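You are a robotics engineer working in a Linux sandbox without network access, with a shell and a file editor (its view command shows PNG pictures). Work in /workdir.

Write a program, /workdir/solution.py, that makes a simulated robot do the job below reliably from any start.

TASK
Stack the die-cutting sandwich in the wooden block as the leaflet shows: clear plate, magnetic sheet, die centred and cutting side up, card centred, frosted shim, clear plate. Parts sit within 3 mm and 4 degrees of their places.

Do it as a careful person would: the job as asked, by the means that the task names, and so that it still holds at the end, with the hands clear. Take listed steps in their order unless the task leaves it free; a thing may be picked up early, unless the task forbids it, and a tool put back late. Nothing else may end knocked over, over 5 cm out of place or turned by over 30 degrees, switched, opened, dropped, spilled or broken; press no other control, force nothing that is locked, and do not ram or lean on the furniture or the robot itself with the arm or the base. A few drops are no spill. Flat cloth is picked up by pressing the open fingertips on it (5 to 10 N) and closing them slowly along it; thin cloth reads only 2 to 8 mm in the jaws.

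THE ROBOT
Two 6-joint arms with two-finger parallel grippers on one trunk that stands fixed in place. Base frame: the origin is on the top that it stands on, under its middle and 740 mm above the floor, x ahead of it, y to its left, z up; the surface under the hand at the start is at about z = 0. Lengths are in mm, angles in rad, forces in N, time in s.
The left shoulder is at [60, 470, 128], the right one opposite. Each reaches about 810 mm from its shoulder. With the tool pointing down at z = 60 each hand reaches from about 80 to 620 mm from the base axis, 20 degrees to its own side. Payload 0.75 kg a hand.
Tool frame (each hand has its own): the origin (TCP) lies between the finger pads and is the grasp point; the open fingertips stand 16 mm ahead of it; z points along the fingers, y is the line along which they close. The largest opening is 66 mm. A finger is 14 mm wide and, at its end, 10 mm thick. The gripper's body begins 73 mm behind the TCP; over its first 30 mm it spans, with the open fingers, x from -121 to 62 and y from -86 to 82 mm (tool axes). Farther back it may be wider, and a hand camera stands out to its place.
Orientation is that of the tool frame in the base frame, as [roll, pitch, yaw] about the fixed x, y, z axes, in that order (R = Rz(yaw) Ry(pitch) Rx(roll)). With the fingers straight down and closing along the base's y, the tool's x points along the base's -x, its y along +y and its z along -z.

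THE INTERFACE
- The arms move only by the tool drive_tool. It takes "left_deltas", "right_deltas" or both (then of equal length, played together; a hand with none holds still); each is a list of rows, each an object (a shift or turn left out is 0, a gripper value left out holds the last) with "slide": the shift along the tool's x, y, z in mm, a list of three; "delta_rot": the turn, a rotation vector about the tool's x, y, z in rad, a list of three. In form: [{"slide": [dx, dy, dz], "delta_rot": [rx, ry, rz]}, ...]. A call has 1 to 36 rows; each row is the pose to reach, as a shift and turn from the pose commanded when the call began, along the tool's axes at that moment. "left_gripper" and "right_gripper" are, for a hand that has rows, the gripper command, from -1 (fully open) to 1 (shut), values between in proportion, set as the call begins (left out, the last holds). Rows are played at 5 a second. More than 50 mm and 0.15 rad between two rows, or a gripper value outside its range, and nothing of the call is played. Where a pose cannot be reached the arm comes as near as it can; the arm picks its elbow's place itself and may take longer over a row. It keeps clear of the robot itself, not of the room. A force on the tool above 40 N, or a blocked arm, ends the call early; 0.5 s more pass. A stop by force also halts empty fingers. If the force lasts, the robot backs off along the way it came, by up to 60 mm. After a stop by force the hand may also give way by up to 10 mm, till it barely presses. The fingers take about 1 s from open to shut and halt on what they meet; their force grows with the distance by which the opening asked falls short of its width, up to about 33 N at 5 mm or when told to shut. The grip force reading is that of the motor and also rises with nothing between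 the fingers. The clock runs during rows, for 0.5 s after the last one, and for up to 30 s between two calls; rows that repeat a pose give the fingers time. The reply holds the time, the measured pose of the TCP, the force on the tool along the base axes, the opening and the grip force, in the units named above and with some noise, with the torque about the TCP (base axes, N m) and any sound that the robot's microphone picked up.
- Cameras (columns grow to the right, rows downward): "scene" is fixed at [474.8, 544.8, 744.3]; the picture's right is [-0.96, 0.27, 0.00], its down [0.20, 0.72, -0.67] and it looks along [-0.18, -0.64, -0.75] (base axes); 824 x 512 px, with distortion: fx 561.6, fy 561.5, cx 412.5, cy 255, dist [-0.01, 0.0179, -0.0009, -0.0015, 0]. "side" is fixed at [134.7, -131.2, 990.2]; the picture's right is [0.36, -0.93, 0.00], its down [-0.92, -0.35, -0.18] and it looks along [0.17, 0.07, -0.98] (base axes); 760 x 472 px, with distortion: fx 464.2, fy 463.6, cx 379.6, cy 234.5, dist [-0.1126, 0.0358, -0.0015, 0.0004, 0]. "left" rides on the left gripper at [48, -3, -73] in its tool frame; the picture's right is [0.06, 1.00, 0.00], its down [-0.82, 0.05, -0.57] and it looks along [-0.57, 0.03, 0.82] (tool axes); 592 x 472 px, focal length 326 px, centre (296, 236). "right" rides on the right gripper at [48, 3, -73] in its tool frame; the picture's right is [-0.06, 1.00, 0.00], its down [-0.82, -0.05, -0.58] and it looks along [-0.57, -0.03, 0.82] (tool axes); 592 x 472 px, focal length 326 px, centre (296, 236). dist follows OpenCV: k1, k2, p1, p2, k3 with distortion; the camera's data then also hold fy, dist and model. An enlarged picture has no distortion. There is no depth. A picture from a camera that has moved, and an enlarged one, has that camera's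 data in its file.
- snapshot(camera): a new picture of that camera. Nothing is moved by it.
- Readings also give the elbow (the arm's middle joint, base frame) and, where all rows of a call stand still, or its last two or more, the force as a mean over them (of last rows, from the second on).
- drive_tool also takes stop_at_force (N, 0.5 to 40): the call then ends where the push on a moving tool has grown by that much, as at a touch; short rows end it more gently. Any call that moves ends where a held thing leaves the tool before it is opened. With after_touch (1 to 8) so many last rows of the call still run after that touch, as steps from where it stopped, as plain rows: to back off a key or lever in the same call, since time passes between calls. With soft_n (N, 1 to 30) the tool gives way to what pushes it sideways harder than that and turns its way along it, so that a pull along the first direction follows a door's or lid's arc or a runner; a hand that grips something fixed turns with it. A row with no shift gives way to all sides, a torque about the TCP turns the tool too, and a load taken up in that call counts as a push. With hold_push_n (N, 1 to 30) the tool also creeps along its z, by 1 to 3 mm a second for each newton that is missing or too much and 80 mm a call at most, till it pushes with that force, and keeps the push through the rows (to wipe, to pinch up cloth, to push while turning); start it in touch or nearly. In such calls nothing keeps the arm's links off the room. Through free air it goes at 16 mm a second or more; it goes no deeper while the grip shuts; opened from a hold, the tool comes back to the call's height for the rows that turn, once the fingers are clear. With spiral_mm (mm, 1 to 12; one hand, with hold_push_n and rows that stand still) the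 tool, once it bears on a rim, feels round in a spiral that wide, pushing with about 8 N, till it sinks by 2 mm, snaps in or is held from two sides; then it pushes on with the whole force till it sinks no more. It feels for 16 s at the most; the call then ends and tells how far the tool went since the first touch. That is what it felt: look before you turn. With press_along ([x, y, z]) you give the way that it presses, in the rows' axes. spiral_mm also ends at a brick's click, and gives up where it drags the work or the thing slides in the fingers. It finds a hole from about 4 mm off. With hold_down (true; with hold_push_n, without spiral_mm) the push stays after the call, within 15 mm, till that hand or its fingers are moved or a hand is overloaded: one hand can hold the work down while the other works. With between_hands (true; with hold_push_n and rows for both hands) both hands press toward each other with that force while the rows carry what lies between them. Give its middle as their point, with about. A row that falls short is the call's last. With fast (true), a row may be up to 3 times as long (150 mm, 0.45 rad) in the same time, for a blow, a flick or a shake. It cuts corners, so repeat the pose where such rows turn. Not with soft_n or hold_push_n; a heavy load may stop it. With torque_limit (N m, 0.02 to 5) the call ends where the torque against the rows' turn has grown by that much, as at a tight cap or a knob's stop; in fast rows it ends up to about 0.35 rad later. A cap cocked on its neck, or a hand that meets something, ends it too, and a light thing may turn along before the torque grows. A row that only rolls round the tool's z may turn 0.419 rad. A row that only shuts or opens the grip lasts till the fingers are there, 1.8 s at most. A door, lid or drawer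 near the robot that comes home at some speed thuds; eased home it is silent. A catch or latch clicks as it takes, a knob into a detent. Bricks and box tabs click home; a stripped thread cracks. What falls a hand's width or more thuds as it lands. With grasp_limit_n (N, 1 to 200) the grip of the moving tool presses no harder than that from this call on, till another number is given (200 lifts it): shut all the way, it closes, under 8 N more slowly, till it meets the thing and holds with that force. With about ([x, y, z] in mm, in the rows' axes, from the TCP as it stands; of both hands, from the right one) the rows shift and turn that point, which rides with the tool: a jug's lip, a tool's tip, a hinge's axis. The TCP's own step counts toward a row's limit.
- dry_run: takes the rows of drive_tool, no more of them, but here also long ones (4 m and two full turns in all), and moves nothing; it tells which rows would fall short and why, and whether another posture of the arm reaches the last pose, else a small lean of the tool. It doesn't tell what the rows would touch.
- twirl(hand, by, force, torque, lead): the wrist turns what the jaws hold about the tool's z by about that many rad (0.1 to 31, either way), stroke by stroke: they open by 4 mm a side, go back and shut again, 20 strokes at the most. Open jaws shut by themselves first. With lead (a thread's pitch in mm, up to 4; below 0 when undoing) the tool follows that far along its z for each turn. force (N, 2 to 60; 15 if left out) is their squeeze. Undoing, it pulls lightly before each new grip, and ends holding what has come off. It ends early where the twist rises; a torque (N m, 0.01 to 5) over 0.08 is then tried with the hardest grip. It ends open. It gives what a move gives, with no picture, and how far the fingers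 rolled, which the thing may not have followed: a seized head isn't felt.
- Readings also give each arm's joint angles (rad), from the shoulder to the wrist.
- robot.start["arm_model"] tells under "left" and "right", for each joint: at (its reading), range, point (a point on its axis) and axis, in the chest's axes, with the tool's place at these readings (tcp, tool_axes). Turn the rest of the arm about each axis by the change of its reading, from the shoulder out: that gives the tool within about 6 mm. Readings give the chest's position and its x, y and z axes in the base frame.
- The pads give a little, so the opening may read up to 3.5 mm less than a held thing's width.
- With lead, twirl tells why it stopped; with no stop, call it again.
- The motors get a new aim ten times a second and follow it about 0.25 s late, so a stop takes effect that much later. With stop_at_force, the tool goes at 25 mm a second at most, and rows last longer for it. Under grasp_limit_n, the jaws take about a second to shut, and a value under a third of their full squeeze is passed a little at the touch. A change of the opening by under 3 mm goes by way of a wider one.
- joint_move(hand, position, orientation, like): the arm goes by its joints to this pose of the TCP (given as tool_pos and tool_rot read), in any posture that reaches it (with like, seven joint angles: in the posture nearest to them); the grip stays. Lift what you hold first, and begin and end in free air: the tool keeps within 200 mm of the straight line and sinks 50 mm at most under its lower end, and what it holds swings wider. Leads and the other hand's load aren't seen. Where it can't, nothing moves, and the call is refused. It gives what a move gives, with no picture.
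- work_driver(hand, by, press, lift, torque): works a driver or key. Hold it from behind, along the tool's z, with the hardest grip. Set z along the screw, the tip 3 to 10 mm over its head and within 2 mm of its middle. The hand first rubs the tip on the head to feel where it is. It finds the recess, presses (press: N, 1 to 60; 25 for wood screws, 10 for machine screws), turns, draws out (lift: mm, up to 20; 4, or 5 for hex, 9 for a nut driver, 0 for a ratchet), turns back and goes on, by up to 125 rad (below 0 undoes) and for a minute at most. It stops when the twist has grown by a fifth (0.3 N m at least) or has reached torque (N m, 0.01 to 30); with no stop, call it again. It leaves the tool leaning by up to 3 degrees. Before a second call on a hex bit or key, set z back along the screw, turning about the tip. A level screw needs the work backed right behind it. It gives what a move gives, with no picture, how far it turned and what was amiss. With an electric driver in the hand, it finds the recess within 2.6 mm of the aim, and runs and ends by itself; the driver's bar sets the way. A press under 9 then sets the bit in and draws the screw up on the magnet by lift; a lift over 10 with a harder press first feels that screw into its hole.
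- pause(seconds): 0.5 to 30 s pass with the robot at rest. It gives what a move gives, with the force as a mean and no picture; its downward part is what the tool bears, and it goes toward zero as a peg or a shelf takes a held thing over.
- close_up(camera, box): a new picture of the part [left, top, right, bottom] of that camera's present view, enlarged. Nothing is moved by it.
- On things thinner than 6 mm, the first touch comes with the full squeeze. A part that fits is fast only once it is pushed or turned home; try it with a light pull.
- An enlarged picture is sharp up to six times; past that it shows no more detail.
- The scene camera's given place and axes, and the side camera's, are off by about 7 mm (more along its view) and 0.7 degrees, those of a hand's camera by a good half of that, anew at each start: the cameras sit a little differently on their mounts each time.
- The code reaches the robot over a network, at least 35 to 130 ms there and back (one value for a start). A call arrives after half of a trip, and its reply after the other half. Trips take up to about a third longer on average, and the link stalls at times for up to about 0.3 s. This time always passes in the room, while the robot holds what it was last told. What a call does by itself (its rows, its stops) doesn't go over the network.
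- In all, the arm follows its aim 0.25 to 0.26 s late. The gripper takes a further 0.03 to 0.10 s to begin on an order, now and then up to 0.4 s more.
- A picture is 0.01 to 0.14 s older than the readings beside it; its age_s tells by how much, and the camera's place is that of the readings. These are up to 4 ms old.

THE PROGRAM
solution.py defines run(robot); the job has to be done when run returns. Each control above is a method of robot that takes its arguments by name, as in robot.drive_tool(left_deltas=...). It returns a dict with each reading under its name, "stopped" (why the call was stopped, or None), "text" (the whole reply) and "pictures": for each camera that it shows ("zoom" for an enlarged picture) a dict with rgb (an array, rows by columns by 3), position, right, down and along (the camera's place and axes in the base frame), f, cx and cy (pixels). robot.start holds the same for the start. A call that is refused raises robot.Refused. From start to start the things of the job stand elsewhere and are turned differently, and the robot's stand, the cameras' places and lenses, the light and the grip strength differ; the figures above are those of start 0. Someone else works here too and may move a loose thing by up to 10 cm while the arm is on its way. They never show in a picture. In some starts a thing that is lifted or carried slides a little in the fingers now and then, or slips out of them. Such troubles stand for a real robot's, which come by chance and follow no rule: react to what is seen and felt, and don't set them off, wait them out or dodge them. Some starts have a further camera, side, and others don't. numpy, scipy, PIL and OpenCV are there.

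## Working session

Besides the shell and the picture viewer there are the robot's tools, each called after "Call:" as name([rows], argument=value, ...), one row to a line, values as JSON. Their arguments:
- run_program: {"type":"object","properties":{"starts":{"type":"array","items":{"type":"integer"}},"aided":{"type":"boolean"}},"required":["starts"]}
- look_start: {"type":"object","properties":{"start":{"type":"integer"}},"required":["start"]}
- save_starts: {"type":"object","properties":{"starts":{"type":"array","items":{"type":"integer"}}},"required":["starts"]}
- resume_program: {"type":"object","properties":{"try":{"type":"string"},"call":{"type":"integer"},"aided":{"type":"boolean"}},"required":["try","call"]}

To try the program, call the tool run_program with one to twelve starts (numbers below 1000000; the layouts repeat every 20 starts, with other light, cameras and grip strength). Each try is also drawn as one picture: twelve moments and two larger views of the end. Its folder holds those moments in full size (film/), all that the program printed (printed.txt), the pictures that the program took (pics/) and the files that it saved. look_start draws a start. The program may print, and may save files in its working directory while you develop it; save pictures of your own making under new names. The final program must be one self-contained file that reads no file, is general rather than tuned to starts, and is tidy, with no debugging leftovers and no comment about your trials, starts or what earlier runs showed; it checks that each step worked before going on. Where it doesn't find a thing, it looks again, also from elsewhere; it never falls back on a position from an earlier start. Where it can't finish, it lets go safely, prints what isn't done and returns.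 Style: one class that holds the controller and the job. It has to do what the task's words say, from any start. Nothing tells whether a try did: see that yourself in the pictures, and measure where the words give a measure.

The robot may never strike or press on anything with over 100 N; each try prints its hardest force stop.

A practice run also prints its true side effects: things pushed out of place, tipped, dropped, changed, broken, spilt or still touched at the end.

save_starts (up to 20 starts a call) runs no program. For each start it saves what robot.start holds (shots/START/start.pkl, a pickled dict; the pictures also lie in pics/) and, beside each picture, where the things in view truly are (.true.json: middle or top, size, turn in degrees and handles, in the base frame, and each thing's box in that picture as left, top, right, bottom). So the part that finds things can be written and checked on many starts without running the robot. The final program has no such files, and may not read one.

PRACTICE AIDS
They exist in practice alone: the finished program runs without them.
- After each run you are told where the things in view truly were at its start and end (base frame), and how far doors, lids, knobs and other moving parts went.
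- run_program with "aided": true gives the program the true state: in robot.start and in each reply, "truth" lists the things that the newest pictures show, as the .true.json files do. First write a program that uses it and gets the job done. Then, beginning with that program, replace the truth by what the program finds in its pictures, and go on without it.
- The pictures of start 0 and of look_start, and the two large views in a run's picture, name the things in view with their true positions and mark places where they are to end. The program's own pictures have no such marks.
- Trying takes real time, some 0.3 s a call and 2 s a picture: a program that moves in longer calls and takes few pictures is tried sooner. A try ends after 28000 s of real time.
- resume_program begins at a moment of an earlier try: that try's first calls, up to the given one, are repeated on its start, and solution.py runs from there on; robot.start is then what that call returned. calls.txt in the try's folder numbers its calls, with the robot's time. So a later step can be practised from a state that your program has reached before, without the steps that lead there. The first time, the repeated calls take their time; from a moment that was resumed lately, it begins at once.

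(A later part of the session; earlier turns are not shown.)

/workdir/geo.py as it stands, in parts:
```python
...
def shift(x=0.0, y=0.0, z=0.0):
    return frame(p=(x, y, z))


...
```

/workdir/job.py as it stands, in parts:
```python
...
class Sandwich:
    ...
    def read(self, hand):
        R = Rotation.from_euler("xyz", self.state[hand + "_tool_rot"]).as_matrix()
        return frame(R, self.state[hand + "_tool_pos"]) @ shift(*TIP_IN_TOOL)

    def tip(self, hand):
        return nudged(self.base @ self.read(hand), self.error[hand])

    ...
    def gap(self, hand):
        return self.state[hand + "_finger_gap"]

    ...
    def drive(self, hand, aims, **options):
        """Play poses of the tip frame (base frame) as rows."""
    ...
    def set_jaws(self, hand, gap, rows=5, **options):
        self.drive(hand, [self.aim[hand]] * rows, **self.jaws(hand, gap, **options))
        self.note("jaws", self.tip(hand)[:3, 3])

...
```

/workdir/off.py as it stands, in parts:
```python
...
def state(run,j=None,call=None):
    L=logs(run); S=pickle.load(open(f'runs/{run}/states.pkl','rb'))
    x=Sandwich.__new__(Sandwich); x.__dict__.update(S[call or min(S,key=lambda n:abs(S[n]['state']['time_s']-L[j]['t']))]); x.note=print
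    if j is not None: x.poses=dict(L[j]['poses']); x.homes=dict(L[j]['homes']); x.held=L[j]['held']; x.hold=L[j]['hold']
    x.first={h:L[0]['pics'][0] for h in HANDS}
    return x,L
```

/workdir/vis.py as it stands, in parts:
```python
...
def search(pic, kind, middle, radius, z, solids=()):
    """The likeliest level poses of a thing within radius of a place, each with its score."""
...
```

```bash
cd /workdir && awk '/329 OFFSET card/,/recognise die/' runs/062_start720/trace.txt | sed 's/  */ /g' | cut -c1-170
```

```text
329 OFFSET card [ 1.1 -3.68 0. 0. 0. 0.08] False
329 plan card 7.76 right [-0. 0. 0.] [0. 0.] 180.0 12 0.0
329 plan card 10.81 right [-26.6 0. 0.85] [10. 0.] 180.0 12 0.7
337 look #36 c175 pick hover True [-2.03 -2.01 -1.1 ] [-2.56 -1.26 2.16] tip [-92.7 -16.92 66.55] gap 65.6
341 align 0 [-0.09 0.84 0.6 ] [-0.05 -0.1 -0.09] [ 6.01 -6.2 -10.51 -6.23 3.28 8.02]
341 look #37 c177 advance pick True [-2.19 -2.02 -1.03] [-2.57 -1.18 2.17] tip [-92.65 -16.66 44.32] gap 65.6
341 hover card [-66.45 -21.84 32. ] 0.98
341 glide [ 0.31 1.06 -11.17] [-0.05 -0.18 -0.12] [ 6.01 -6.2 -10.51 -6.23 3.28 8.02]
343 glide [ 0.15 0.28 -7.67] [ 0.04 -0.32 -0.15] [ 0.89 -5.94 -5.34 -8.66 -4.08 11.06]
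344 glide [ 0.45 0.7 -3.77] [ 0.09 -0.32 0.03] [ 0.1 -4.8 -7.51 -8.37 -4.48 7.51]
345 glide [ 0.47 0.99 -0.97] [ 0.42 -0.4 0.09] [ 0.22 -7.81 -5.73 -7.64 -9.28 6.77]
346 glide [0.17 0.69 0.73] [ 0.41 -0.4 0.2 ] [ 0.79 -9.51 -5.5 -7.49 -8.03 4.83]
346 settle [-92.15 -15.39 32.02]
346 depth card 0.83 1.7
 >> 183 drive_tool panel (0.7 -2.9) z [41.0, 42.0] yaw 0 tilt 0
 >> 183 drive_tool plate (1.0 0.2) z [35.0, 38.0] yaw 0 tilt 0
350 jaws [-91.58 -15.19 31.82]
350 shut card 51.4 6.0 [ 0.61 0.07 -1.03] 1.7
 >> 184 drive_tool sheet (0.0 0.0) z [38.0, 39.0] yaw 0 tilt 0
352 jaws [-92. -15.27 31.72]
352 shut card 51.1 18.6 [ 0.22 0.08 -1.13] 1.7
 >> 185 drive_tool block (294.0, -65.0, 31.0, -11.0, 0)
 >> 185 drive_tool sheet (-0.8 3.9) z [46.0, 70.0] yaw 4 tilt 23
 >> 185 drive_tool plate (1.0 0.2) z [35.0, 38.0] yaw 0 tilt 0
354 rise [-91.8 -13.56 63.12] 51.1
 >> 186 drive_tool block (294.0, -63.0, 31.0, -11.0, 0)
 >> 186 drive_tool plate (0.0 0.0) z [35.0, 38.0] yaw 0 tilt 0
359 look #38 c187 lay_aside carry_over True [-3.97 0.8 -2.4 ] [-2.47 0.17 2.38] tip [ 66.2 -70.66 64.14] gap 51.1
359 slid? [ 0.24 -0.06 3.35 1.7 -5.63 -0.41] 0.76 0.0
359 held [ 0.24 -0.06 3.35 1.7 -5.63 -0.41] 0.76 51.1
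363 align 0 [ 0.99 -0.42 0.72] [-0.04 -0.02 -0.1 ] [ 3.45 -9.15 -9.22 1.94 2.65 -5.24]
363 glide [ 1. -0.39 -13.28] [-0.04 -0.02 -0.1 ] [ 3.45 -9.15 -9.22 1.94 2.65 -5.24]
364 glide [ 0.28 1.19 -7.58] [ 0.25 -0.31 -0.12] [ -4.55 -12.46 -5.35 1.94 -5.18 -1.98]
364 glide [-0.43 0.36 -4.88] [ 0.14 -0.25 -0.12] [ 3.29 -11.25 -3.84 1.22 -5.82 -1.84]
366 glide [ 0.17 -0.24 -2.28] [ 0.14 -0.25 -0.12] [ 2.26 -11.6 -3.77 1.4 -5.43 -3.55]
366 glide [ 0.17 -0.24 -1.38] [ 0.14 -0.25 -0.12] [ -2.03 -11.33 -2.86 1.34 -6.61 -3.59]
367 glide [ 0.03 -0.54 0.12] [ 0.14 -0.14 -0.11] [ -2.87 -11.74 -2.85 2.89 -4.67 -5.04]
368 settle [ 75.23 -71.8 7.97]
370 jaws [ 74.28 -72.41 6.07]
371 jaws [ 74.08 -72.5 5.97]
373 rise [ 76.02 -71.13 29.77] 58.7
374 look #39 c199 locate view True [-3.66 0.73 -0.99] [-2.54 -0.08 1.81] tip [ 72.35 -52.66 78.85] gap 65.6
374 recognise card [ 74.37 -46.75 8. ] [ 0. 0. -89.91] 1.0
374 plan card 0.48 right [-3.8 0. 0.43] [5. 0.] 180.0 12 5.97
381 look #40 c201 locate view True [-2.34 -3.01 -1.9 ] [-2.59 -1.26 2.14] tip [-124.04 -10.16 93.97] gap 65.6
381 recognise die [-68.29 -26.14 30. ] [ 0. 0. -10.26] -0.21
```

View /workdir/runs/062_start720/film.png

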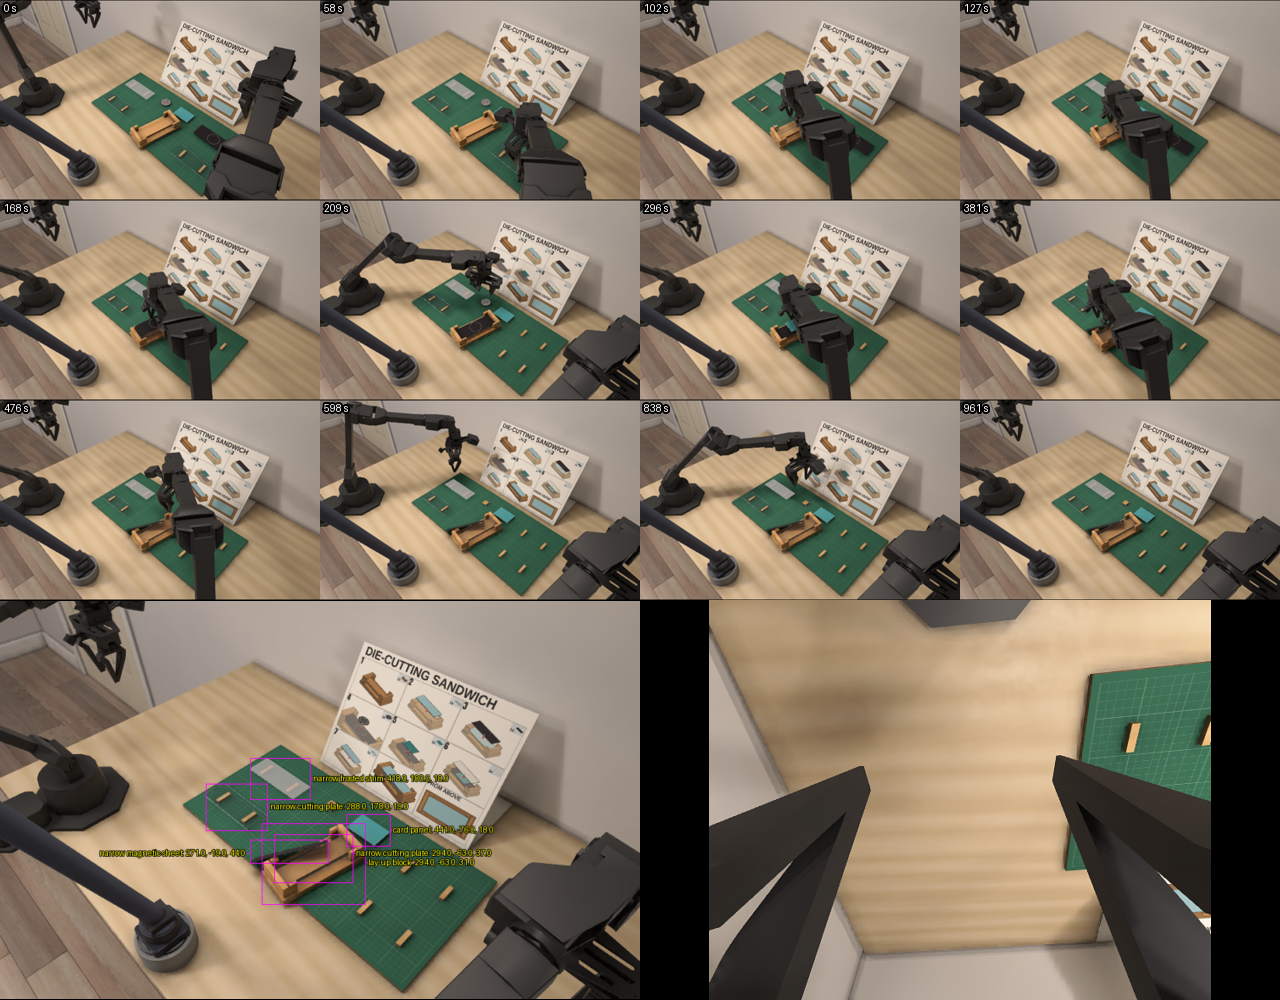

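```bash
cd /workdir && grep -n ">>\|shut\|settle\|jaws\|rise\|OFFSET" runs/062_start720/trace.txt | sed 's/  */ /g' | cut -c1-120 | sed -n 1,90p
```

```text
1: >> 1 close_up block (299.0, -50.0, 31.0, -13.0, 0)
25:73 settle [ -74.95 -210.69 1.12]
27:76 jaws [ -75.05 -210.79 0.92]
28:76 shut lower plate 54.9 17.7 [-0.52 0.02 -7.08] 8.0
29:78 rise [ -74.69 -210.83 51.12] 54.9
38:92 rise [-68.91 -18.53 60.75] 54.9
53: >> 43 drive_tool plate2 (-1.0 -0.2) z [43.0, 48.0] yaw 0 tilt 1
55: >> 44 drive_tool plate2 (-1.0 -0.2) z [42.0, 47.0] yaw 0 tilt 1
61: >> 47 drive_tool plate2 (1.0 0.2) z [41.0, 45.0] yaw 0 tilt 1
63: >> 48 drive_tool plate (1.0 0.2) z [39.0, 44.0] yaw 0 tilt 1
65: >> 49 drive_tool plate (1.2 -0.7) z [37.0, 42.0] yaw 0 tilt 1
68: >> 51 drive_tool plate (0.7 1.2) z [37.0, 42.0] yaw 0 tilt 1
69:124 settle [-67.28 -17.15 22.75]
71:125 jaws [-67.18 -17.14 22.35]
72: >> 53 drive_tool plate (0.7 1.2) z [35.0, 38.0] yaw 0 tilt 0
73:127 jaws [-67.81 -17.22 22.25]
74:129 rise [-67.01 -17.42 42.44] 62.5
77:130 OFFSET lower plate [0.8 0.3 0. 0. 0. 0.15] True
92:154 settle [ 54.7 -210.21 1.18]
94:156 jaws [ 54.04 -210.09 1.38]
95:156 shut magnet 55.2 17.7 [-0.17 0.07 -6.63] 8.0
96:159 rise [ 55.97 -208.95 55.38] 55.2
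110: >> 81 drive_tool sheet (-1.0 -0.2) z [45.0, 47.0] yaw 0 tilt 0
116: >> 84 drive_tool sheet (-1.0 -0.2) z [41.0, 46.0] yaw 0 tilt 1
118: >> 85 drive_tool sheet (0.0 0.0) z [40.0, 45.0] yaw 0 tilt 1
120: >> 86 drive_tool sheet (1.0 0.2) z [40.0, 44.0] yaw 0 tilt 1
121: >> 86 drive_tool plate (1.0 0.2) z [35.0, 38.0] yaw 0 tilt 0
122:182 settle [-65.99 -18.67 32.4 ]
124: >> 87 drive_tool sheet (0.0 0.0) z [40.0, 44.0] yaw 0 tilt 1
125:184 jaws [-66.66 -18.82 32.02]
126: >> 88 drive_tool sheet (0.0 0.0) z [38.0, 39.0] yaw 0 tilt 0
127:185 jaws [-66.62 -18.06 32.02]
128:187 rise [-65.41 -17.18 53.02] 62.7
131:189 OFFSET magnet [-0.43 -0.43 0. 0. 0. 0.16] True
145:218 settle [74.94 61.38 3.15]
147:221 jaws [75.49 61.06 3.26]
148:221 shut die 39.6 18.7 [-0.11 0.26 -6.01] 8.0
149:223 rise [77.19 59.49 58.75] 39.6
168: >> 119 drive_tool die (-0.2 1.0) z [46.0, 48.0] yaw 0 tilt 1
170: >> 120 drive_tool die (0.0 0.0) z [46.0, 48.0] yaw 0 tilt 0
171:244 settle [-66.97 -19.08 32.49]
173: >> 121 drive_tool die (-0.2 1.0) z [45.0, 48.0] yaw 0 tilt 1
174:246 jaws [-67.24 -18.11 31.98]
175: >> 122 drive_tool die (-0.2 1.0) z [39.0, 41.0] yaw 0 tilt 0
176:248 jaws [-67.05 -18.21 31.88]
177:249 rise [-67.03 -19.17 51.08] 49.4
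180:254 OFFSET die [-0.1 -0.46 0. 0. 0. -0.25] True
196: >> 140 drive_tool block (299.0, -50.0, 30.0, -13.0, 0)
197: >> 140 drive_tool sheet (0.0 0.0) z [38.0, 39.0] yaw 0 tilt 0
198: >> 140 drive_tool plate (1.0 0.2) z [35.0, 38.0] yaw 0 tilt 0
202:286 settle [ 76.97 -47.73 7.17]
204: >> 145 drive_tool block (299.0, -50.0, 31.0, -13.0, 0)
205: >> 145 drive_tool sheet (0.0 0.0) z [38.0, 39.0] yaw 0 tilt 0
206: >> 145 drive_tool plate (1.0 0.2) z [35.0, 38.0] yaw 0 tilt 0
207:289 jaws [ 76.41 -48.27 2.77]
208:289 shut card 51.1 18.6 [ 0.26 -0.05 -5.66] 6.97
210:291 rise [ 76.87 -47.91 53.08] 51.1
227:309 settle [-71.57 -23.68 35.46]
229:311 rise [-70.9 -20.05 54.16] 51.1
245:323 settle [-71.29 -20.67 35.68]
247:324 jaws [-69.82 -20.91 35.67]
248: >> 170 drive_tool panel (0.9 -3.9) z [41.0, 42.0] yaw 0 tilt 0
249:326 jaws [-70.84 -21.83 35.78]
250:328 rise [-69.65 -20.53 56.38] 58.8
253:329 OFFSET card [ 1.1 -3.68 0. 0. 0. 0.08] False
265:346 settle [-92.15 -15.39 32.02]
267: >> 183 drive_tool panel (0.7 -2.9) z [41.0, 42.0] yaw 0 tilt 0
268: >> 183 drive_tool plate (1.0 0.2) z [35.0, 38.0] yaw 0 tilt 0
269:350 jaws [-91.58 -15.19 31.82]
270:350 shut card 51.4 6.0 [ 0.61 0.07 -1.03] 1.7
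271: >> 184 drive_tool sheet (0.0 0.0) z [38.0, 39.0] yaw 0 tilt 0
272:352 jaws [-92. -15.27 31.72]
273:352 shut card 51.1 18.6 [ 0.22 0.08 -1.13] 1.7
274: >> 185 drive_tool block (294.0, -65.0, 31.0, -11.0, 0)
275: >> 185 drive_tool sheet (-0.8 3.9) z [46.0, 70.0] yaw 4 tilt 23
276: >> 185 drive_tool plate (1.0 0.2) z [35.0, 38.0] yaw 0 tilt 0
277:354 rise [-91.8 -13.56 63.12] 51.1
278: >> 186 drive_tool block (294.0, -63.0, 31.0, -11.0, 0)
279: >> 186 drive_tool plate (0.0 0.0) z [35.0, 38.0] yaw 0 tilt 0
290:368 settle [ 75.23 -71.8 7.97]
291:370 jaws [ 74.28 -72.41 6.07]
292:371 jaws [ 74.08 -72.5 5.97]
293:373 rise [ 76.02 -71.13 29.77] 58.7
```

```bash
cd /workdir && cat mm.py; sed -n 177,224p geo.py; sed -n 1,18p geo.py
```

```text
import sys,glob,cv2,numpy as np
run=sys.argv[1]; ims=[]
for k in sys.argv[2:]:
    f=glob.glob(f'runs/{run}/pics/{int(k):03d}_*.png')[0]; im=cv2.resize(cv2.imread(f),(592,472)); cv2.putText(im,k,(5,20),0,0.7,(0,255,255),2); ims.append(im)
while len(ims)%3: ims.append(ims[0]*0)
cv2.imwrite('tmp/j1.png',np.vstack([np.hstack(ims[i:i+3]) for i in range(0,len(ims),3)]))
def finger_edges(gap):
    """Points on both fingers' outlines in the tip frame, with the outline's direction there."""
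    points, runs = [], []
    for side in (-1, 1):
        corners = (FINGER_OUTLINE + (0, gap / 2, 0)) * (1, side, 1)
        for i, count in ((0, 16), (2, 8), (3, 16)):
            points.append(corners[i] + np.outer(np.linspace(0.12, 0.88, count), corners[i + 1] - corners[i]))
            runs.append(np.tile(-side * unit(corners[i + 1] - corners[i]), (count, 1)))
    return np.vstack(points), np.vstack(runs)


def camera_on_hand(pic, nominal, gap):
    """The camera's pose in the tip frame, from where it sees the fingers, or None."""
    points, runs = finger_edges(gap)
    green = pic["rgb"][..., 1].astype(np.float32)

    def outline(step):
        T = inverse(nudged(nominal, step))
        uv = pixels(pic, carry(T, points))
        t = unit(pixels(pic, carry(T, points + 0.1 * runs)) - uv)
        return uv, np.c_[t[:, 1], -t[:, 0]]

    def slopes(step):
        return np.array([outline(step + 1e-4 * e)[0] - outline(step)[0] for e in np.eye(6)]) / 1e-4

    step = np.zeros(6)
    uv, normal = outline(step)
    tries = np.mgrid[-11:12, -11:12, -11:12].reshape(3, -1).T * 1.2
    moved = uv + np.einsum("ki,inj->knj", tries, slopes(step)[:3])
    soft = cv2.GaussianBlur(np.log(green + 10), (0, 0), 2)
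    score = np.clip(sample(soft, moved + 4 * normal) - sample(soft, moved - 4 * normal), -0.5, 0.6).mean(1)
    step[:3] = tries[np.argmax(score - 2e-4 * (tries ** 2).sum(1))]
    sharp = cv2.GaussianBlur(green, (0, 0), 0.7)
    prior = np.diag(np.array([4, 4, 4, 0.005, 0.005, 0.005]) ** -2.0)
    for span in (12, 6, 3, 2, 2):
        uv, normal = outline(step)
        offsets = np.arange(-span - 1, span + 1.01, 0.125)
        profile = sample(sharp, uv[:, None] + normal[:, None] * offsets[:, None])
        rise = profile[:, 16:] - profile[:, :-16]
        miss = offsets[8:-8][rise.argmax(1)]
        J = (slopes(step) * normal).sum(2).T
        change = np.zeros(6)
        for _ in range(4):
            w = (rise.max(1) > 8) / (1 + ((miss - J @ change) / (0.4 * span)) ** 2) / 0.16
            change = np.linalg.solve(J.T @ (J * w[:, None]) + prior, J.T @ (w * miss) - prior @ step)
        step += change
    fits = (rise.max(1) > 8) & (np.abs(miss) < 0.8)
    return nudged(nominal, step) if fits.mean() > 0.8 else None
import functools
import itertools

import cv2
import numpy as np
from scipy.optimize import linprog
from scipy.signal import fftconvolve
from scipy.spatial.transform import Rotation

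HANDS = ("left", "right")
JOINTS = [0, 1, 3, 4, 5, 6]
DOWN = np.diag([-1.0, 1.0, -1.0])
TIP_IN_TOOL = (3.0, 0.0, 16.0)
FULL_GAP = 66.0
MAT_COLOUR = np.array([70, 125, 92])
FINGER_OUTLINE = np.array([[10.9, 15.0, -30], [4.9, 1.9, 0], [4.9, -0.15, 0], [-4.9, -0.15, 0], [-23.1, 5.0, -50]])
```

```bash
cd /workdir && ls runs/062_start720/pics | wc -l; ls runs/062_start720/pics | sed -n 1,12p; grep -h ">>.*block" runs/060_start720/trace.txt runs/061_start720/trace.txt | head -20; sed -n 178,187p runs/062_start720/calls.txt | cut -c1-260
```

```text
244
000_left.json
000_left.png
000_right.json
000_right.png
000_scene.json
000_scene.png
000_side.json
000_side.png
001_zoom.json
001_zoom.png
005_left.json
005_left.png
      >> 1 close_up block (299.0, -50.0, 31.0, -13.0, 0)
      >> 144 drive_tool block (299.0, -50.0, 30.0, -13.0, 0)
      >> 150 drive_tool block (299.0, -50.0, 31.0, -13.0, 0)
      >> 180 drive_tool block (295.0, -60.0, 31.0, -10.0, 0)
178 342.7 s drive_tool
179 343.6 s drive_tool
180 344.6 s drive_tool
181 345.6 s drive_tool
182 346.3 s drive_tool
183 349.5 s drive_tool
184 351.6 s drive_tool
185 353.6 s drive_tool
186 358.6 s drive_tool
187 358.6 s snapshotgrep: runs/060_start720/trace.txt: No such file or directory
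```

```bash
cd /workdir && ls -t *.py *.sh | head -40; grep -l RESUME *.py *.sh | head; 
```

```text
solution.py
job.py
head.py
tail.py
ed1.py
tail_v9.py
t54.py
miscard.py
t53.py
chk.py
probe2.py
probe.py
mm.py
final_v1.py
mkfinal.py
arms.py
vis.py
geo.py
tail_v8.py
arms_v8.py
head_v8.py
vis_v8.py
geo_v8.py
wrapper.py
t52.py
t51.py
t50.py
drop2.py
t49.py
e9.py
t48.py
t47.py
t46.py
head_v7.py
arms_v7.py
vis_v7.py
tail_v7.py
t45.py
t44.py
harness.py
h2.py
harness.py
solution.py
resume.sh
```

```bash
cd /workdir && cat resume.sh; cat probe2.py; cat e9.py
```

```text
#!/bin/bash
# usage: resume.sh run call expfile
cd /workdir; cat head.py arms.py tail.py > job.py; cat geo.py vis.py job.py harness.py $3 > solution.py
python - <<P >> solution.py
import pickle
S=pickle.load(open('runs/$1/states.pkl','rb')); print('\nRESUME =',pickle.dumps(S[$2]))
P
import numpy as np
def run(robot):
    def go(rows, **k):
        return robot.drive_tool(left_deltas=[{'slide': [0, 0, z]} for z in rows], **k)
    def show(tag, r0):
        r = robot.snapshot(camera='scene')
        T = {t['name'].split()[-1]: t for t in r.get('truth') or [] if 'plate' not in t['name'] or t['centre'][2] > 25}
        print(tag, r0['left_tool_pos'], r0['left_force'], r0['stopped'], *[(k, T[k]['centre'], T[k]['tilt']) for k in ('sheet', 'die') if k in T])
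        return T['sheet']['centre'][2] > 37 and T['sheet']['tilt'] < 2 and abs(T['sheet']['centre'][0] - 200) < 5
    g = lambda gap: 1 - 2 * gap / 66
    go([0] * 5, left_gripper=1.0, grasp_limit_n=1)
    r = go([0] * 5, left_gripper=g(49))
    for k, d in enumerate((0, 0, 1, 1, 1, 1, 1, 1, 1, 1, 2, 2, 2, 3, 3)):
        go([d / 2, d, d])
        go([0] * 4, left_gripper=g(54))
        r = go([0] * 4, left_gripper=g(49))
        if not show(k, r):
            break
    r = go([-5, -10, -20, -30, -40])
    show('up', r)


LIMIT = 2600
def experiment(x):
    global SQUEEZE
    while x.undone()[0] == 'lower plate':
        x.attempt(x.step)
    name = 'magnet'
    x.use('right'); x.locate(name)
    x.homes[name + ' spot'] = None; del x.homes[name + ' spot']
    spot = level(-10, -200, 0, np.pi / 2)
    _, hand, grip, opening, _ = x.plan(name, spot)
    x.use(hand); x.pick(name, grip, opening)
    def put():
        target = x.facing(hand, spot, inverse(x.hold))
        x.travel(hand, x.over(target, 30), stride=25)
        x.align(hand, shift(z=14) @ x.over(target), within=2)
        x.glide(hand, x.over(target)); x.settle(hand); x.let_go(target)
    x.rise(hand, 40); put()
    variants = [(20, 0), (5, 0), (33, 0), (20, 5), (5, 5), (10, 0), (33, 5), (10, 5)] * 2
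    for squeeze, push in variants:
        try:
            pics = x.view(name, x.poses[name])
            pose, share = x.lying_near(pics[:1], name, x.poses[name])
            if share < 0.7:
                pose = x.seek(name, pics[0])
            x.poses[name] = pose
            if pose[2, 3] > 0.6:
                print('RESULT leaning', pose[:3, 3]); x.drag(name); continue
            grip = grip_on(0, 0, 0)
            pose = x.facing(hand, pose, grip)
            x.hover(name, pose @ grip, 66)
            x.glide(hand, shift(z=-1) @ pose @ grip); x.settle(hand)
            x.held = name
            if push:
                x.drive(hand, [x.aim[hand]] * 5, hold_push_n=push)
                x.set_jaws(hand, 0, rows=10, grasp_limit_n=squeeze, hold_push_n=push)
            else:
                x.set_jaws(hand, 0, rows=10, grasp_limit_n=squeeze)
            x.hold = inverse(x.tip(hand)) @ pose; x.hold[1, 3] = 0
            z = x.tip(hand)[2, 3]; gap = x.gap(hand)
            if push:
                x.aim[hand] = x.aim[hand]
            stage = 'rise'
            x.rise(hand, 25)
            t0 = x.state['time_s']
            for k in range(6):
                stage = 'travel %d' % k
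                x.travel(hand, shift(x=0, y=(40, -40)[k % 2]) @ x.over(pose, 25), stride=25)
            stage = 'put'
            put()
            print('RESULT', squeeze, push, 'ok', round(z, 2), gap)
        except RuntimeError as e:
            print('RESULT', squeeze, push, 'LOST', stage, round(z, 2), gap, str(e)[25:70])
            x.attempt(x.recover)
    print([l for l in []])
```

```bash
cd /workdir && cat > e10.py <<'EOF'


def experiment(x):
    hand = x.hand
    def show(tag):
        pic = x.robot.snapshot(camera=hand)['pictures'][hand]
        x.robot.close_up(camera=hand, box=[150, 150, 450, 390])
        r = x.robot.snapshot(camera='scene')
        T = {t['name'].split()[-1]: t for t in r.get('truth') or [] if t['centre'][2] > 25}
        print('RES', tag, x.robot.n, x.tip(hand)[:3, 3], x.gap(hand), x.state[hand + '_force'], *[(k, T[k]['centre'], T[k]['tilt']) for k in ('block', 'sheet', 'die', 'panel') if k in T])
    show('start')
    x.set_jaws(hand, 0, rows=8, grasp_limit_n=4)
    show('light')
    x.set_jaws(hand, 0, rows=8, grasp_limit_n=20)
    show('full')
    for k in range(5):
        x.drive(hand, [shift(z=3) @ x.aim[hand]] * 2)
        show('up%d' % k)
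EOF
./resume.sh 062_start720 182 e10.py
```

```text
(no output)
```

Call:
resume_program(try="062_start720", call=182, aided=true)

```text
start 720: the program ran to its end; ended at 351 s after 11 calls; force stops 0; side effects: narrow card is still touched; picture: runs/063_start720/film.png
truly, at the start (base frame, mm): lay-up block middle [299.0, -50.0, 31.0], turned -13.0 degrees; narrow cutting plate middle [288.0, 178.0, 19.0], turned -89.0 degrees; narrow magnetic sheet middle [424.0, -240.0, 18.0], turned -89.0 degrees; snowflake die middle [440.0, 30.0, 18.0], turned -89.0 degrees; card panel middle [441.0, -75.0, 18.0], turned -89.0 degrees; narrow frosted shim middle [418.0, 180.0, 18.0], turned -89.0 degrees; narrow cutting plate middle [294.0, -242.0, 19.0], turned -89.0 degrees; green project board middle [366.0, -31.0, 9.0], turned -89.0 degrees; sandwich leaflet middle [638.0, -42.0, 133.0], turned -89.0 degrees
truly, at the end (base frame, mm): lay-up block middle [298.0, -56.0, 31.0], turned -11.0 degrees; narrow cutting plate middle [288.0, 178.0, 19.0], turned -89.0 degrees; narrow magnetic sheet middle [298.0, -55.0, 38.0], turned 169.0 degrees; snowflake die middle [298.0, -58.0, 40.0], turned 170.0 degrees; card panel middle [311.0, -72.0, 42.0], turned 118.0 degrees; narrow frosted shim middle [418.0, 180.0, 18.0], turned -89.0 degrees; narrow cutting plate middle [298.0, -56.0, 36.0], turned 169.0 degrees; green project board middle [366.0, -31.0, 9.0], turned -89.0 degrees; sandwich leaflet middle [638.0, -42.0, 133.0], turned -89.0 degrees
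']}")
RuntimeError: the right arm was stopped: stopped in row 8 (right hand): the held thing left the tool; the commanded pose is now the measured one
```

```bash
cd /workdir && cat runs/063_start720/trace.txt | sed 's/  */ /g' | cut -c1-260 | head -30; ls runs/063_start720/pics | grep png
```

```text
 >> 1 snapshot block (299.0, -50.0, 31.0, -13.0, 0)
 >> 1 snapshot sheet (-1.0 -0.2) z [38.0, 39.0] yaw 0 tilt 0
 >> 1 snapshot die (-2.2 0.5) z [39.0, 41.0] yaw 0 tilt 0
 >> 1 snapshot panel (0.2 -5.1) z [41.0, 42.0] yaw 0 tilt 0
 >> 1 snapshot plate (-1.0 -0.2) z [35.0, 38.0] yaw 0 tilt 0
RES start 3 [-92.86 -15.4 33.52] 65.8 [0.8, -1.8, 1.0] ('block', [299.0, -50.0, 31.0], 0) ('sheet', [298.0, -50.0, 39.0], 0) ('die', [297.0, -49.0, 40.0], 0) ('panel', [298.0, -55.0, 42.0], 0)
 >> 4 drive_tool panel (0.9 -3.9) z [41.0, 43.0] yaw 1 tilt 0
 >> 4 drive_tool plate (-1.0 -0.2) z [35.0, 38.0] yaw 0 tilt 0
348 jaws [-92.97 -16.12 32.22]
 >> 5 snapshot sheet (-1.0 -0.2) z [38.0, 39.0] yaw 0 tilt 0
 >> 6 close_up sheet (-1.0 -0.2) z [38.0, 39.0] yaw 0 tilt 0
 >> 7 snapshot sheet (-1.0 -0.2) z [38.0, 39.0] yaw 0 tilt 0
RES light 7 [-92.97 -16.12 32.22] 51.8 [0.0, -0.7, -0.2] ('block', [299.0, -50.0, 31.0], 0) ('sheet', [298.0, -50.0, 38.0], 0) ('die', [297.0, -49.0, 40.0], 0) ('panel', [299.0, -54.0, 42.0], 0)
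 !! 8 drive_tool stopped in row 8 (right hand): the held thing left the tool; the commanded pose is now the measured one []
 >> 8 drive_tool block (298.0, -56.0, 31.0, -11.0, 0)
 >> 8 drive_tool sheet (-0.2 1.0) z [38.0, 39.0] yaw 0 tilt 0
 >> 8 drive_tool die (0.4 -2.0) z [39.0, 41.0] yaw 1 tilt 0
 >> 8 drive_tool panel (15.8 -13.2) z [41.0, 43.0] yaw -51 tilt 0
 >> 8 drive_tool plate (0.0 0.0) z [35.0, 38.0] yaw 0 tilt 0
Traceback (most recent call last):
 File "solution.py", line 1633, in run
 experiment(x)
 ~~~~~~~~~~^^^
 File "solution.py", line 1661, in experiment
 x.set_jaws(hand, 0, rows=8, grasp_limit_n=20)
 ~~~~~~~~~~^^^^^^^^^^^^^^^^^^^^^^^^^^^^^^^^^^^
 File "solution.py", line 862, in set_jaws
 self.drive(hand, [self.aim[hand]] * rows, **self.jaws(hand, gap, **options))
 ~~~~~~~~~~^^^^^^^^^^^^^^^^^^^^^^^^^^^^^^^^^^^^^^^^^^^^^^^^^^^^^^^^^^^^^^^^^^
 File "solution.py", line 1582, in drive
214_left.png
215_right.png
216_scene.png
217_right.png
218_zoom.png
219_scene.png
221_right.png
222_zoom.png
223_scene.png
```

View /workdir/runs/063_start720/film.png

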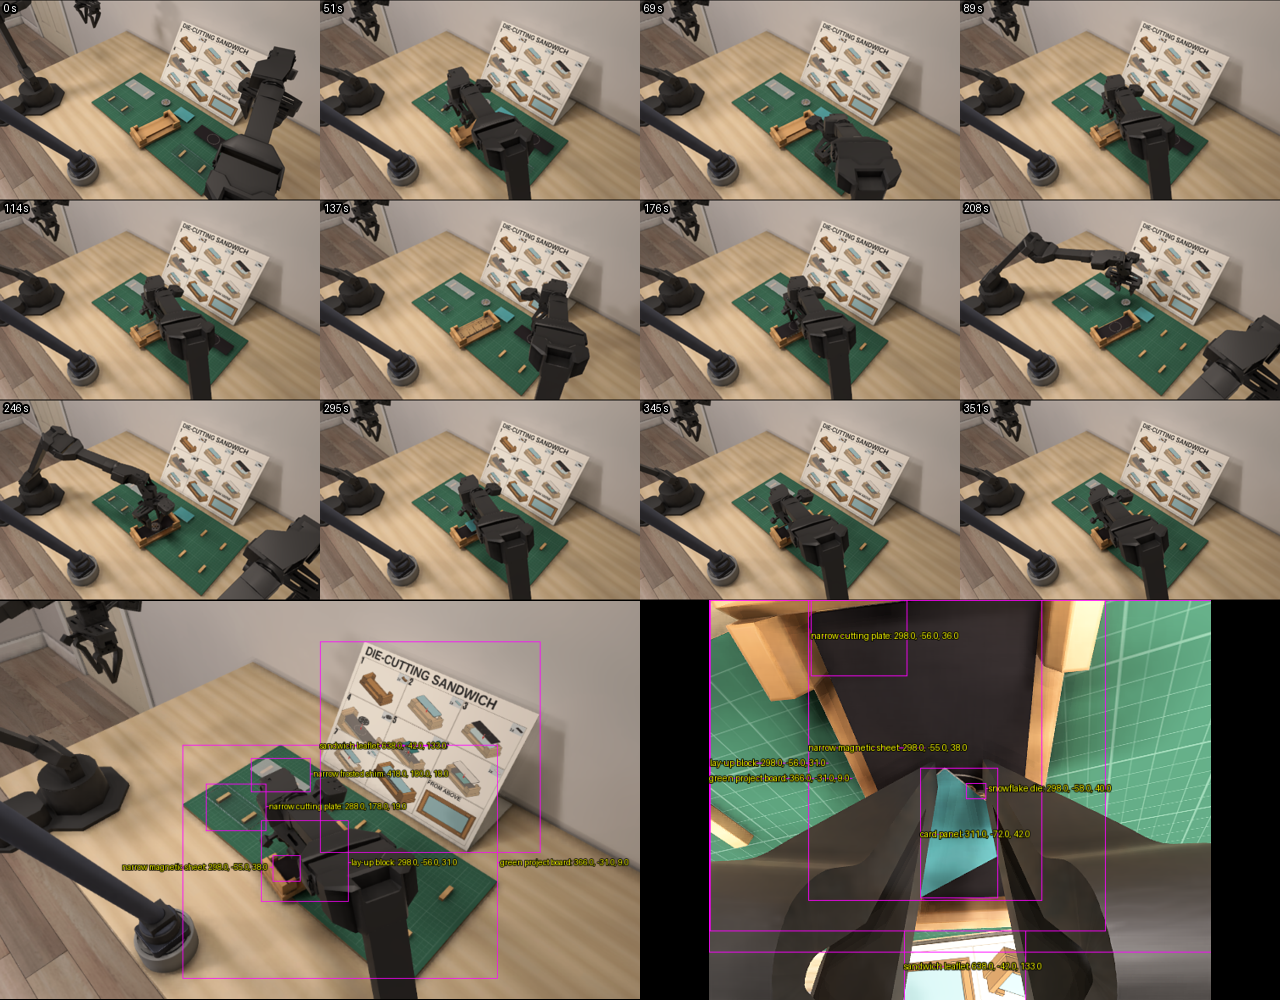

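```bash
cd /workdir && python mm.py 063_start720 217 218 219 221 222 223
```

```text
(no output)
```

View /workdir/tmp/j1.png

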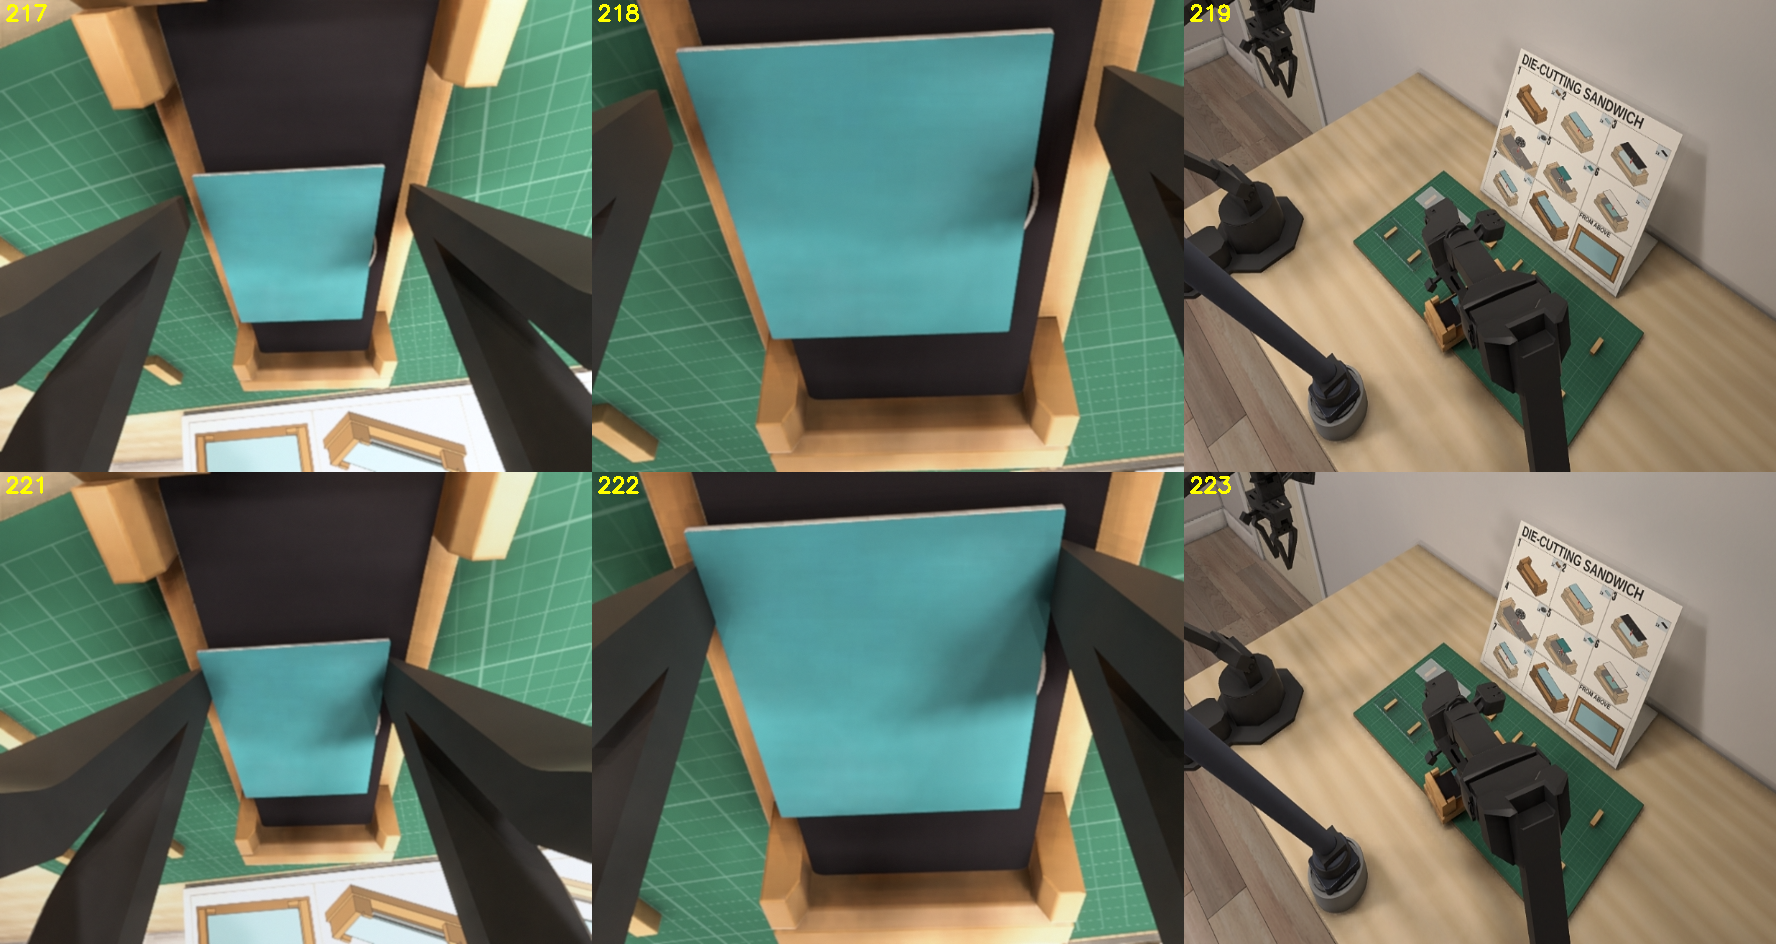

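```bash
cd /workdir && cat > t55.py <<'EOF'
import glob,re,numpy as np
rows=[]
for f in sorted(glob.glob('runs/0[4-6][0-9]_*/trace.txt')):
    L=[l for l in open(f).read().split('\n') if '>>' not in l]
    depth=None
    for i,l in enumerate(L):
        m=re.search(r'shut die (\S+) (?:\S+ )?\[(.*)\] (\S+)',l)
        if m: depth=-float(m.group(2).split()[2]); room=float(m.group(3))
        if 'gate die' in l and i+3<len(L) and 'jaws' in L[i+1] and 'jaws' in L[i+2]:
            z=[float(re.search(r'\[(.*)\]',L[k]).group(1).split()[2]) for k in (i-1,i+1,i+2)]
            off=next((x for x in L[i:i+14] if 'OFFSET die' in x),None)
            o=np.array(re.search(r'\[(.*)\]',off).group(1).split(),float) if off else np.full(6,np.nan)
            rows.append((f[5:17],depth,room,*z,np.hypot(*o[:2])))
A=np.array([r[1:] for r in rows],float)
print(len(A))
first=A[A[:,1]>5]
np.set_printoptions(precision=2,suppress=True,linewidth=200)
for k,n in enumerate(['depth','room','settle','ease','open','off']):
    print(n,np.nanpercentile(first[:,k],[0,2,10,25,50,75,90,98,100]))
drop=first[:,4]+first[:,0]-30
for a,b in((0,6),(6,7),(7,8),(8,9),(9,20)):
    s=(drop>=a)&(drop<b); print(a,b,s.sum(),np.nanpercentile(first[s,5],[50,75,90,100]) if s.any() else '')
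for r in rows:
    if min(r[3:6])<30.0: print(r)
EOF
python t55.py
```

```text
100
depth [5.19 5.37 5.52 5.83 6.34 7.3  7.56 7.67 8.16]
room [8. 8. 8. 8. 8. 8. 8. 8. 8.]
settle [29.32 29.43 29.97 30.36 30.66 31.01 32.7  33.17 33.33]
ease [29.09 29.24 29.89 30.27 30.55 30.84 31.94 32.83 33.12]
open [29.21 29.22 30.04 30.46 30.67 31.03 31.74 32.62 32.76]
off [0.21 0.27 0.37 0.83 1.73 3.06 3.96 5.54 6.46]
0 6 6 [0.34 0.81 1.92 2.88]
6 7 22 [1.55 2.59 3.37 4.02]
7 8 19 [1.96 3.22 4.39 5.01]
8 9 14 [2.13 2.99 3.9  5.73]
9 20 3 [3.44 4.95 5.85 6.46]
('045_start212', 0.5, 0.0, 30.02, 29.91, 29.8, np.float64(0.8766413177577246))
('045_start221', -0.11, 0.0, 29.87, 29.87, 30.66, np.float64(1.6559287424282483))
('045_start233', -0.24, 0.0, 29.82, 30.12, 30.02, np.float64(0.5412947441089744))
('046_start318', 7.58, 8.0, 29.49, 29.59, 29.78, np.float64(1.0653168542738822))
('049_start404', 7.38, 8.0, 29.83, 29.33, 29.22, np.float64(0.7496665925596525))
('049_start504', 7.66, 8.0, 29.41, 29.31, 29.22, np.float64(1.072800074571213))
('049_start513', 8.16, 8.0, 29.89, 29.89, 30.19, np.float64(2.0459227746911663))
('060_start704', 6.21, 8.0, 29.51, 29.09, 29.21, np.float64(0.29966648127543394))
('060_start717', 5.87, 8.0, 30.99, 29.89, 29.99, np.float64(0.2816025568065745))
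('061_start724', 7.59, 8.0, 29.32, 29.21, 29.51, np.float64(1.8660385848100784))
('061_start724', -0.18, 0.0, 30.1, 29.89, 29.79, np.float64(1.0125709851659783))
('062_start724', 7.37, 8.0, 29.5, 29.41, 29.5, np.float64(1.9597193676646665))
```

```bash
cd /workdir && cat > e10.py <<'EOF'


def experiment(x):
    hand = x.hand
    def show(tag):
        pic = x.robot.snapshot(camera=hand)['pictures'][hand]
        r = x.robot.snapshot(camera='scene')
        T = {t['name'].split()[-1]: t for t in r.get('truth') or [] if t['centre'][2] > 25}
        print('RES', tag, x.robot.n, x.tip(hand)[:3, 3], x.gap(hand), x.state[hand + '_force'], *[(k, T[k]['centre'], T[k]['tilt']) for k in ('block', 'sheet', 'die', 'panel') if k in T])
    show('start')
    for k in range(9):
        x.drive(hand, [shift(z=3) @ x.aim[hand]] * 2)
        show('up%d' % k)
EOF
./resume.sh 062_start720 184 e10.py
```

```text
(no output)
```

Call:
resume_program(try="062_start720", call=184, aided=true)

```text
start 720: the program ran to its end; ended at 360 s after 32 calls; force stops 0; side effects: narrow card is still touched; picture: runs/064_start720/film.png
truly, at the start (base frame, mm): lay-up block middle [299.0, -50.0, 31.0], turned -13.0 degrees; narrow cutting plate middle [288.0, 178.0, 19.0], turned -89.0 degrees; narrow magnetic sheet middle [424.0, -240.0, 18.0], turned -89.0 degrees; snowflake die middle [440.0, 30.0, 18.0], turned -89.0 degrees; card panel middle [441.0, -75.0, 18.0], turned -89.0 degrees; narrow frosted shim middle [418.0, 180.0, 18.0], turned -89.0 degrees; narrow cutting plate middle [294.0, -242.0, 19.0], turned -89.0 degrees; green project board middle [366.0, -31.0, 9.0], turned -89.0 degrees; sandwich leaflet middle [638.0, -42.0, 133.0], turned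 -89.0 degrees
truly, at the end (base frame, mm): lay-up block middle [299.0, -50.0, 31.0], turned -13.0 degrees; narrow cutting plate middle [288.0, 178.0, 19.0], turned -89.0 degrees; narrow magnetic sheet middle [299.0, -50.0, 39.0], turned 167.0 degrees; card panel middle [298.0, -56.0, 59.0], turned 166.0 degrees; narrow frosted shim middle [418.0, 180.0, 18.0], turned -89.0 degrees; narrow cutting plate middle [299.0, -50.0, 37.0], turned 167.0 degrees; green project board middle [366.0, -31.0, 9.0], turned -89.0 degrees; sandwich leaflet middle [638.0, -42.0, 133.0], turned -89.0 degrees
 [-93.56 -18.28  47.51] 51.5 [0.2, 0.6, -3.2] ('block', [299.0, -50.0, 31.0], 0) ('sheet', [299.0, -50.0, 39.0], 0) ('panel', [298.0, -56.0, 59.0], 4)
```

```bash
cd /workdir && grep -v ">>" runs/064_start720/trace.txt | sed 's/  */ /g' | cut -c1-260 | head -30; ls runs/064_start720/pics | grep right.png | xargs
```

```text
RES start 2 [-92.6 -15.15 32.22] 51.5 [-0.8, -0.9, 0.4] ('block', [299.0, -50.0, 31.0], 0) ('sheet', [298.0, -50.0, 38.0], 0) ('panel', [299.0, -54.0, 42.0], 1)
RES up0 5 [-93.44 -17.19 32.32] 51.5 [-0.4, 0.4, -0.2] ('block', [299.0, -50.0, 31.0], 0) ('sheet', [298.0, -50.0, 38.0], 0) ('panel', [298.0, -55.0, 44.0], 4)
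RES up1 8 [-93.15 -17.99 33.91] 51.5 [-1.1, -2.9, -1.1] ('block', [299.0, -50.0, 31.0], 0) ('sheet', [299.0, -50.0, 39.0], 0) ('panel', [298.0, -56.0, 46.0], 3)
RES up2 11 [-93.03 -17.39 36.31] 51.5 [-2.0, -3.2, -1.6] ('block', [299.0, -50.0, 31.0], 0) ('sheet', [299.0, -50.0, 39.0], 0) ('panel', [298.0, -55.0, 48.0], 3)
RES up3 14 [-93.17 -17.42 37.31] 51.5 [-1.0, -1.4, -2.6] ('block', [299.0, -50.0, 31.0], 0) ('sheet', [299.0, -50.0, 39.0], 0) ('panel', [298.0, -56.0, 49.0], 4)
RES up4 17 [-93.41 -18.08 38.61] 51.5 [-0.9, -1.6, -2.8] ('block', [299.0, -50.0, 31.0], 0) ('sheet', [299.0, -50.0, 39.0], 0) ('panel', [298.0, -56.0, 51.0], 4)
RES up5 20 [-93.22 -18.13 40.01] 51.5 [-0.6, -0.4, -3.8] ('block', [299.0, -50.0, 31.0], 0) ('sheet', [299.0, -50.0, 39.0], 0) ('panel', [298.0, -56.0, 52.0], 4)
RES up6 23 [-93.24 -18.46 41.61] 51.5 [0.3, -0.5, -4.2] ('block', [299.0, -50.0, 31.0], 0) ('sheet', [299.0, -50.0, 39.0], 0) ('panel', [298.0, -56.0, 54.0], 4)
RES up7 26 [-93.67 -18.67 43.61] 51.5 [-0.1, 1.0, -2.8] ('block', [299.0, -50.0, 31.0], 0) ('sheet', [299.0, -50.0, 39.0], 0) ('panel', [298.0, -57.0, 56.0], 4)
RES up8 29 [-93.56 -18.28 47.51] 51.5 [0.2, 0.6, -3.2] ('block', [299.0, -50.0, 31.0], 0) ('sheet', [299.0, -50.0, 39.0], 0) ('panel', [298.0, -56.0, 59.0], 4)
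218_right.png 220_right.png 223_right.png 226_right.png 229_right.png 232_right.png 235_right.png 238_right.png 241_right.png 244_right.png 247_right.png
```

```bash
cd /workdir && python mkfinal.py && wc -l solution.py && python -m pyflakes solution.py 2>/dev/null; awk 'length>120' solution.py | wc -l; grep -n "TROUBLE\|note(" solution.py; cp solution.py final_v2.py; diff final_v1.py final_v2.py; cat chk.py
```

```text
1523 lines
1522 solution.py
0
672a673
> LIGHT_SQUEEZE = 4
1159c1160,1162
<         if share < (0.6 if name in ("block", "die") else 0.7) or not as_expected:
---
>         upset = seating and not all(near(self.poses[under], self.seat(under), 15, 2.5)
>                                     for under in STACK[:STACK.index(name)])
>         if share < (0.6 if name in ("block", "die") else 0.7) or upset or not as_expected:
1160a1164,1165
>         if seating and not near(pose, place, 15):
>             self.doubt_stack(place)
1232,1233c1237
<         press = -0.3 * SIZE[kind][2] if self.on_block(pose) else 1.0  # a press on the stack would tip it
<         sink = min(room - 1, GRIP_DEPTH[name]) if room > 1.3 else room + press
---
>         sink, squeezes = room - 1 if room > 1.3 else room + 1, (SQUEEZE,)
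1235c1239,1240
<         if self.on_block(pose):
---
>         if self.on_block(pose):  # neither press on the stack, which would tip it, nor squeeze the layers below
>             sink, squeezes = max(room - 2.6, -0.3 * SIZE[kind][2]), (LIGHT_SQUEEZE, SQUEEZE)
1237c1242
<         self.glide(hand, shift(z=-sink) @ pose @ grip)
---
>         self.glide(hand, shift(z=-min(sink, GRIP_DEPTH[name])) @ pose @ grip)
1240,1244c1245,1250
<         self.set_jaws(hand, 0, rows=8, grasp_limit_n=SQUEEZE)
<         self.hold = inverse(self.tip(hand)) @ pose
<         self.hold[1, 3] = 0
<         if not self.holding():
<             raise RuntimeError(f"the fingers missed the {name}")
---
>         for squeeze in squeezes:
>             self.set_jaws(hand, 0, rows=8, grasp_limit_n=squeeze)
>             self.hold = inverse(self.tip(hand)) @ pose
>             self.hold[1, 3] = 0
>             if not self.holding():
>                 raise RuntimeError(f"the fingers missed the {name}")
1445c1451
<         where it can be gripped well."""
---
>         where it can be gripped well. A card that is set again goes there too, so that the die under it can be seen."""
1451,1452c1457,1458
<             if hand and (firm or near(pose, self.homes[name], 8, 1, 0.03) or
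<                          near(pose, self.seat(name), 15, 3, 0.1) and STACK[STACK.index(name) - 1] not in self.doubted):
---
>             beside_seat = near(pose, self.seat(name), 15, 3, 0.1) and STACK[STACK.index(name) - 1] not in self.doubted
>             if hand and (firm or near(pose, self.homes[name], 8, 1, 0.03) or beside_seat and name != "card"):
import pickle,glob,sys,numpy as np
for f in sorted(sum((glob.glob(f'runs/{g}*/truth.pkl') for g in sys.argv[1:]),[])):
    run=f.split('/')[1]; t0,T=pickle.load(open(f,'rb'))
    last={}
    for row in T:
        things=row[3]
        blk=[t for t in things if 'block' in t['name']]
        if not blk: continue
        b=blk[0]
        for t in things:
            k=t['name'].split()[-1]
            if k in('block','board','leaflet'): continue
            if k=='plate': k+='2' if t['centre'][2]-b['centre'][2]>10 else '1' if t['centre'][2]-b['centre'][2]>3 else 'x'
            d=np.array(t['centre'])-b['centre']
            last[k]=(np.hypot(*d[:2]),abs((t['yaw']-b['yaw']+(30 if k=='die' else 90))%(60 if k=='die' else 180)-(30 if k=='die' else 90)),d[2])
    tr=open(f'runs/{run}/trace.txt').read()
    print(run[4:],'%4.0fs'%T[-1][2] if T[-1][2] else '', *['%s %.1f/%d'%(k,*last[k][:2]) for k in('plate1','sheet','die','panel','shim','plate2') if k in last],'troubles',tr.count('TROUBLE'),tr.strip().split('\n')[-1][:40])
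```

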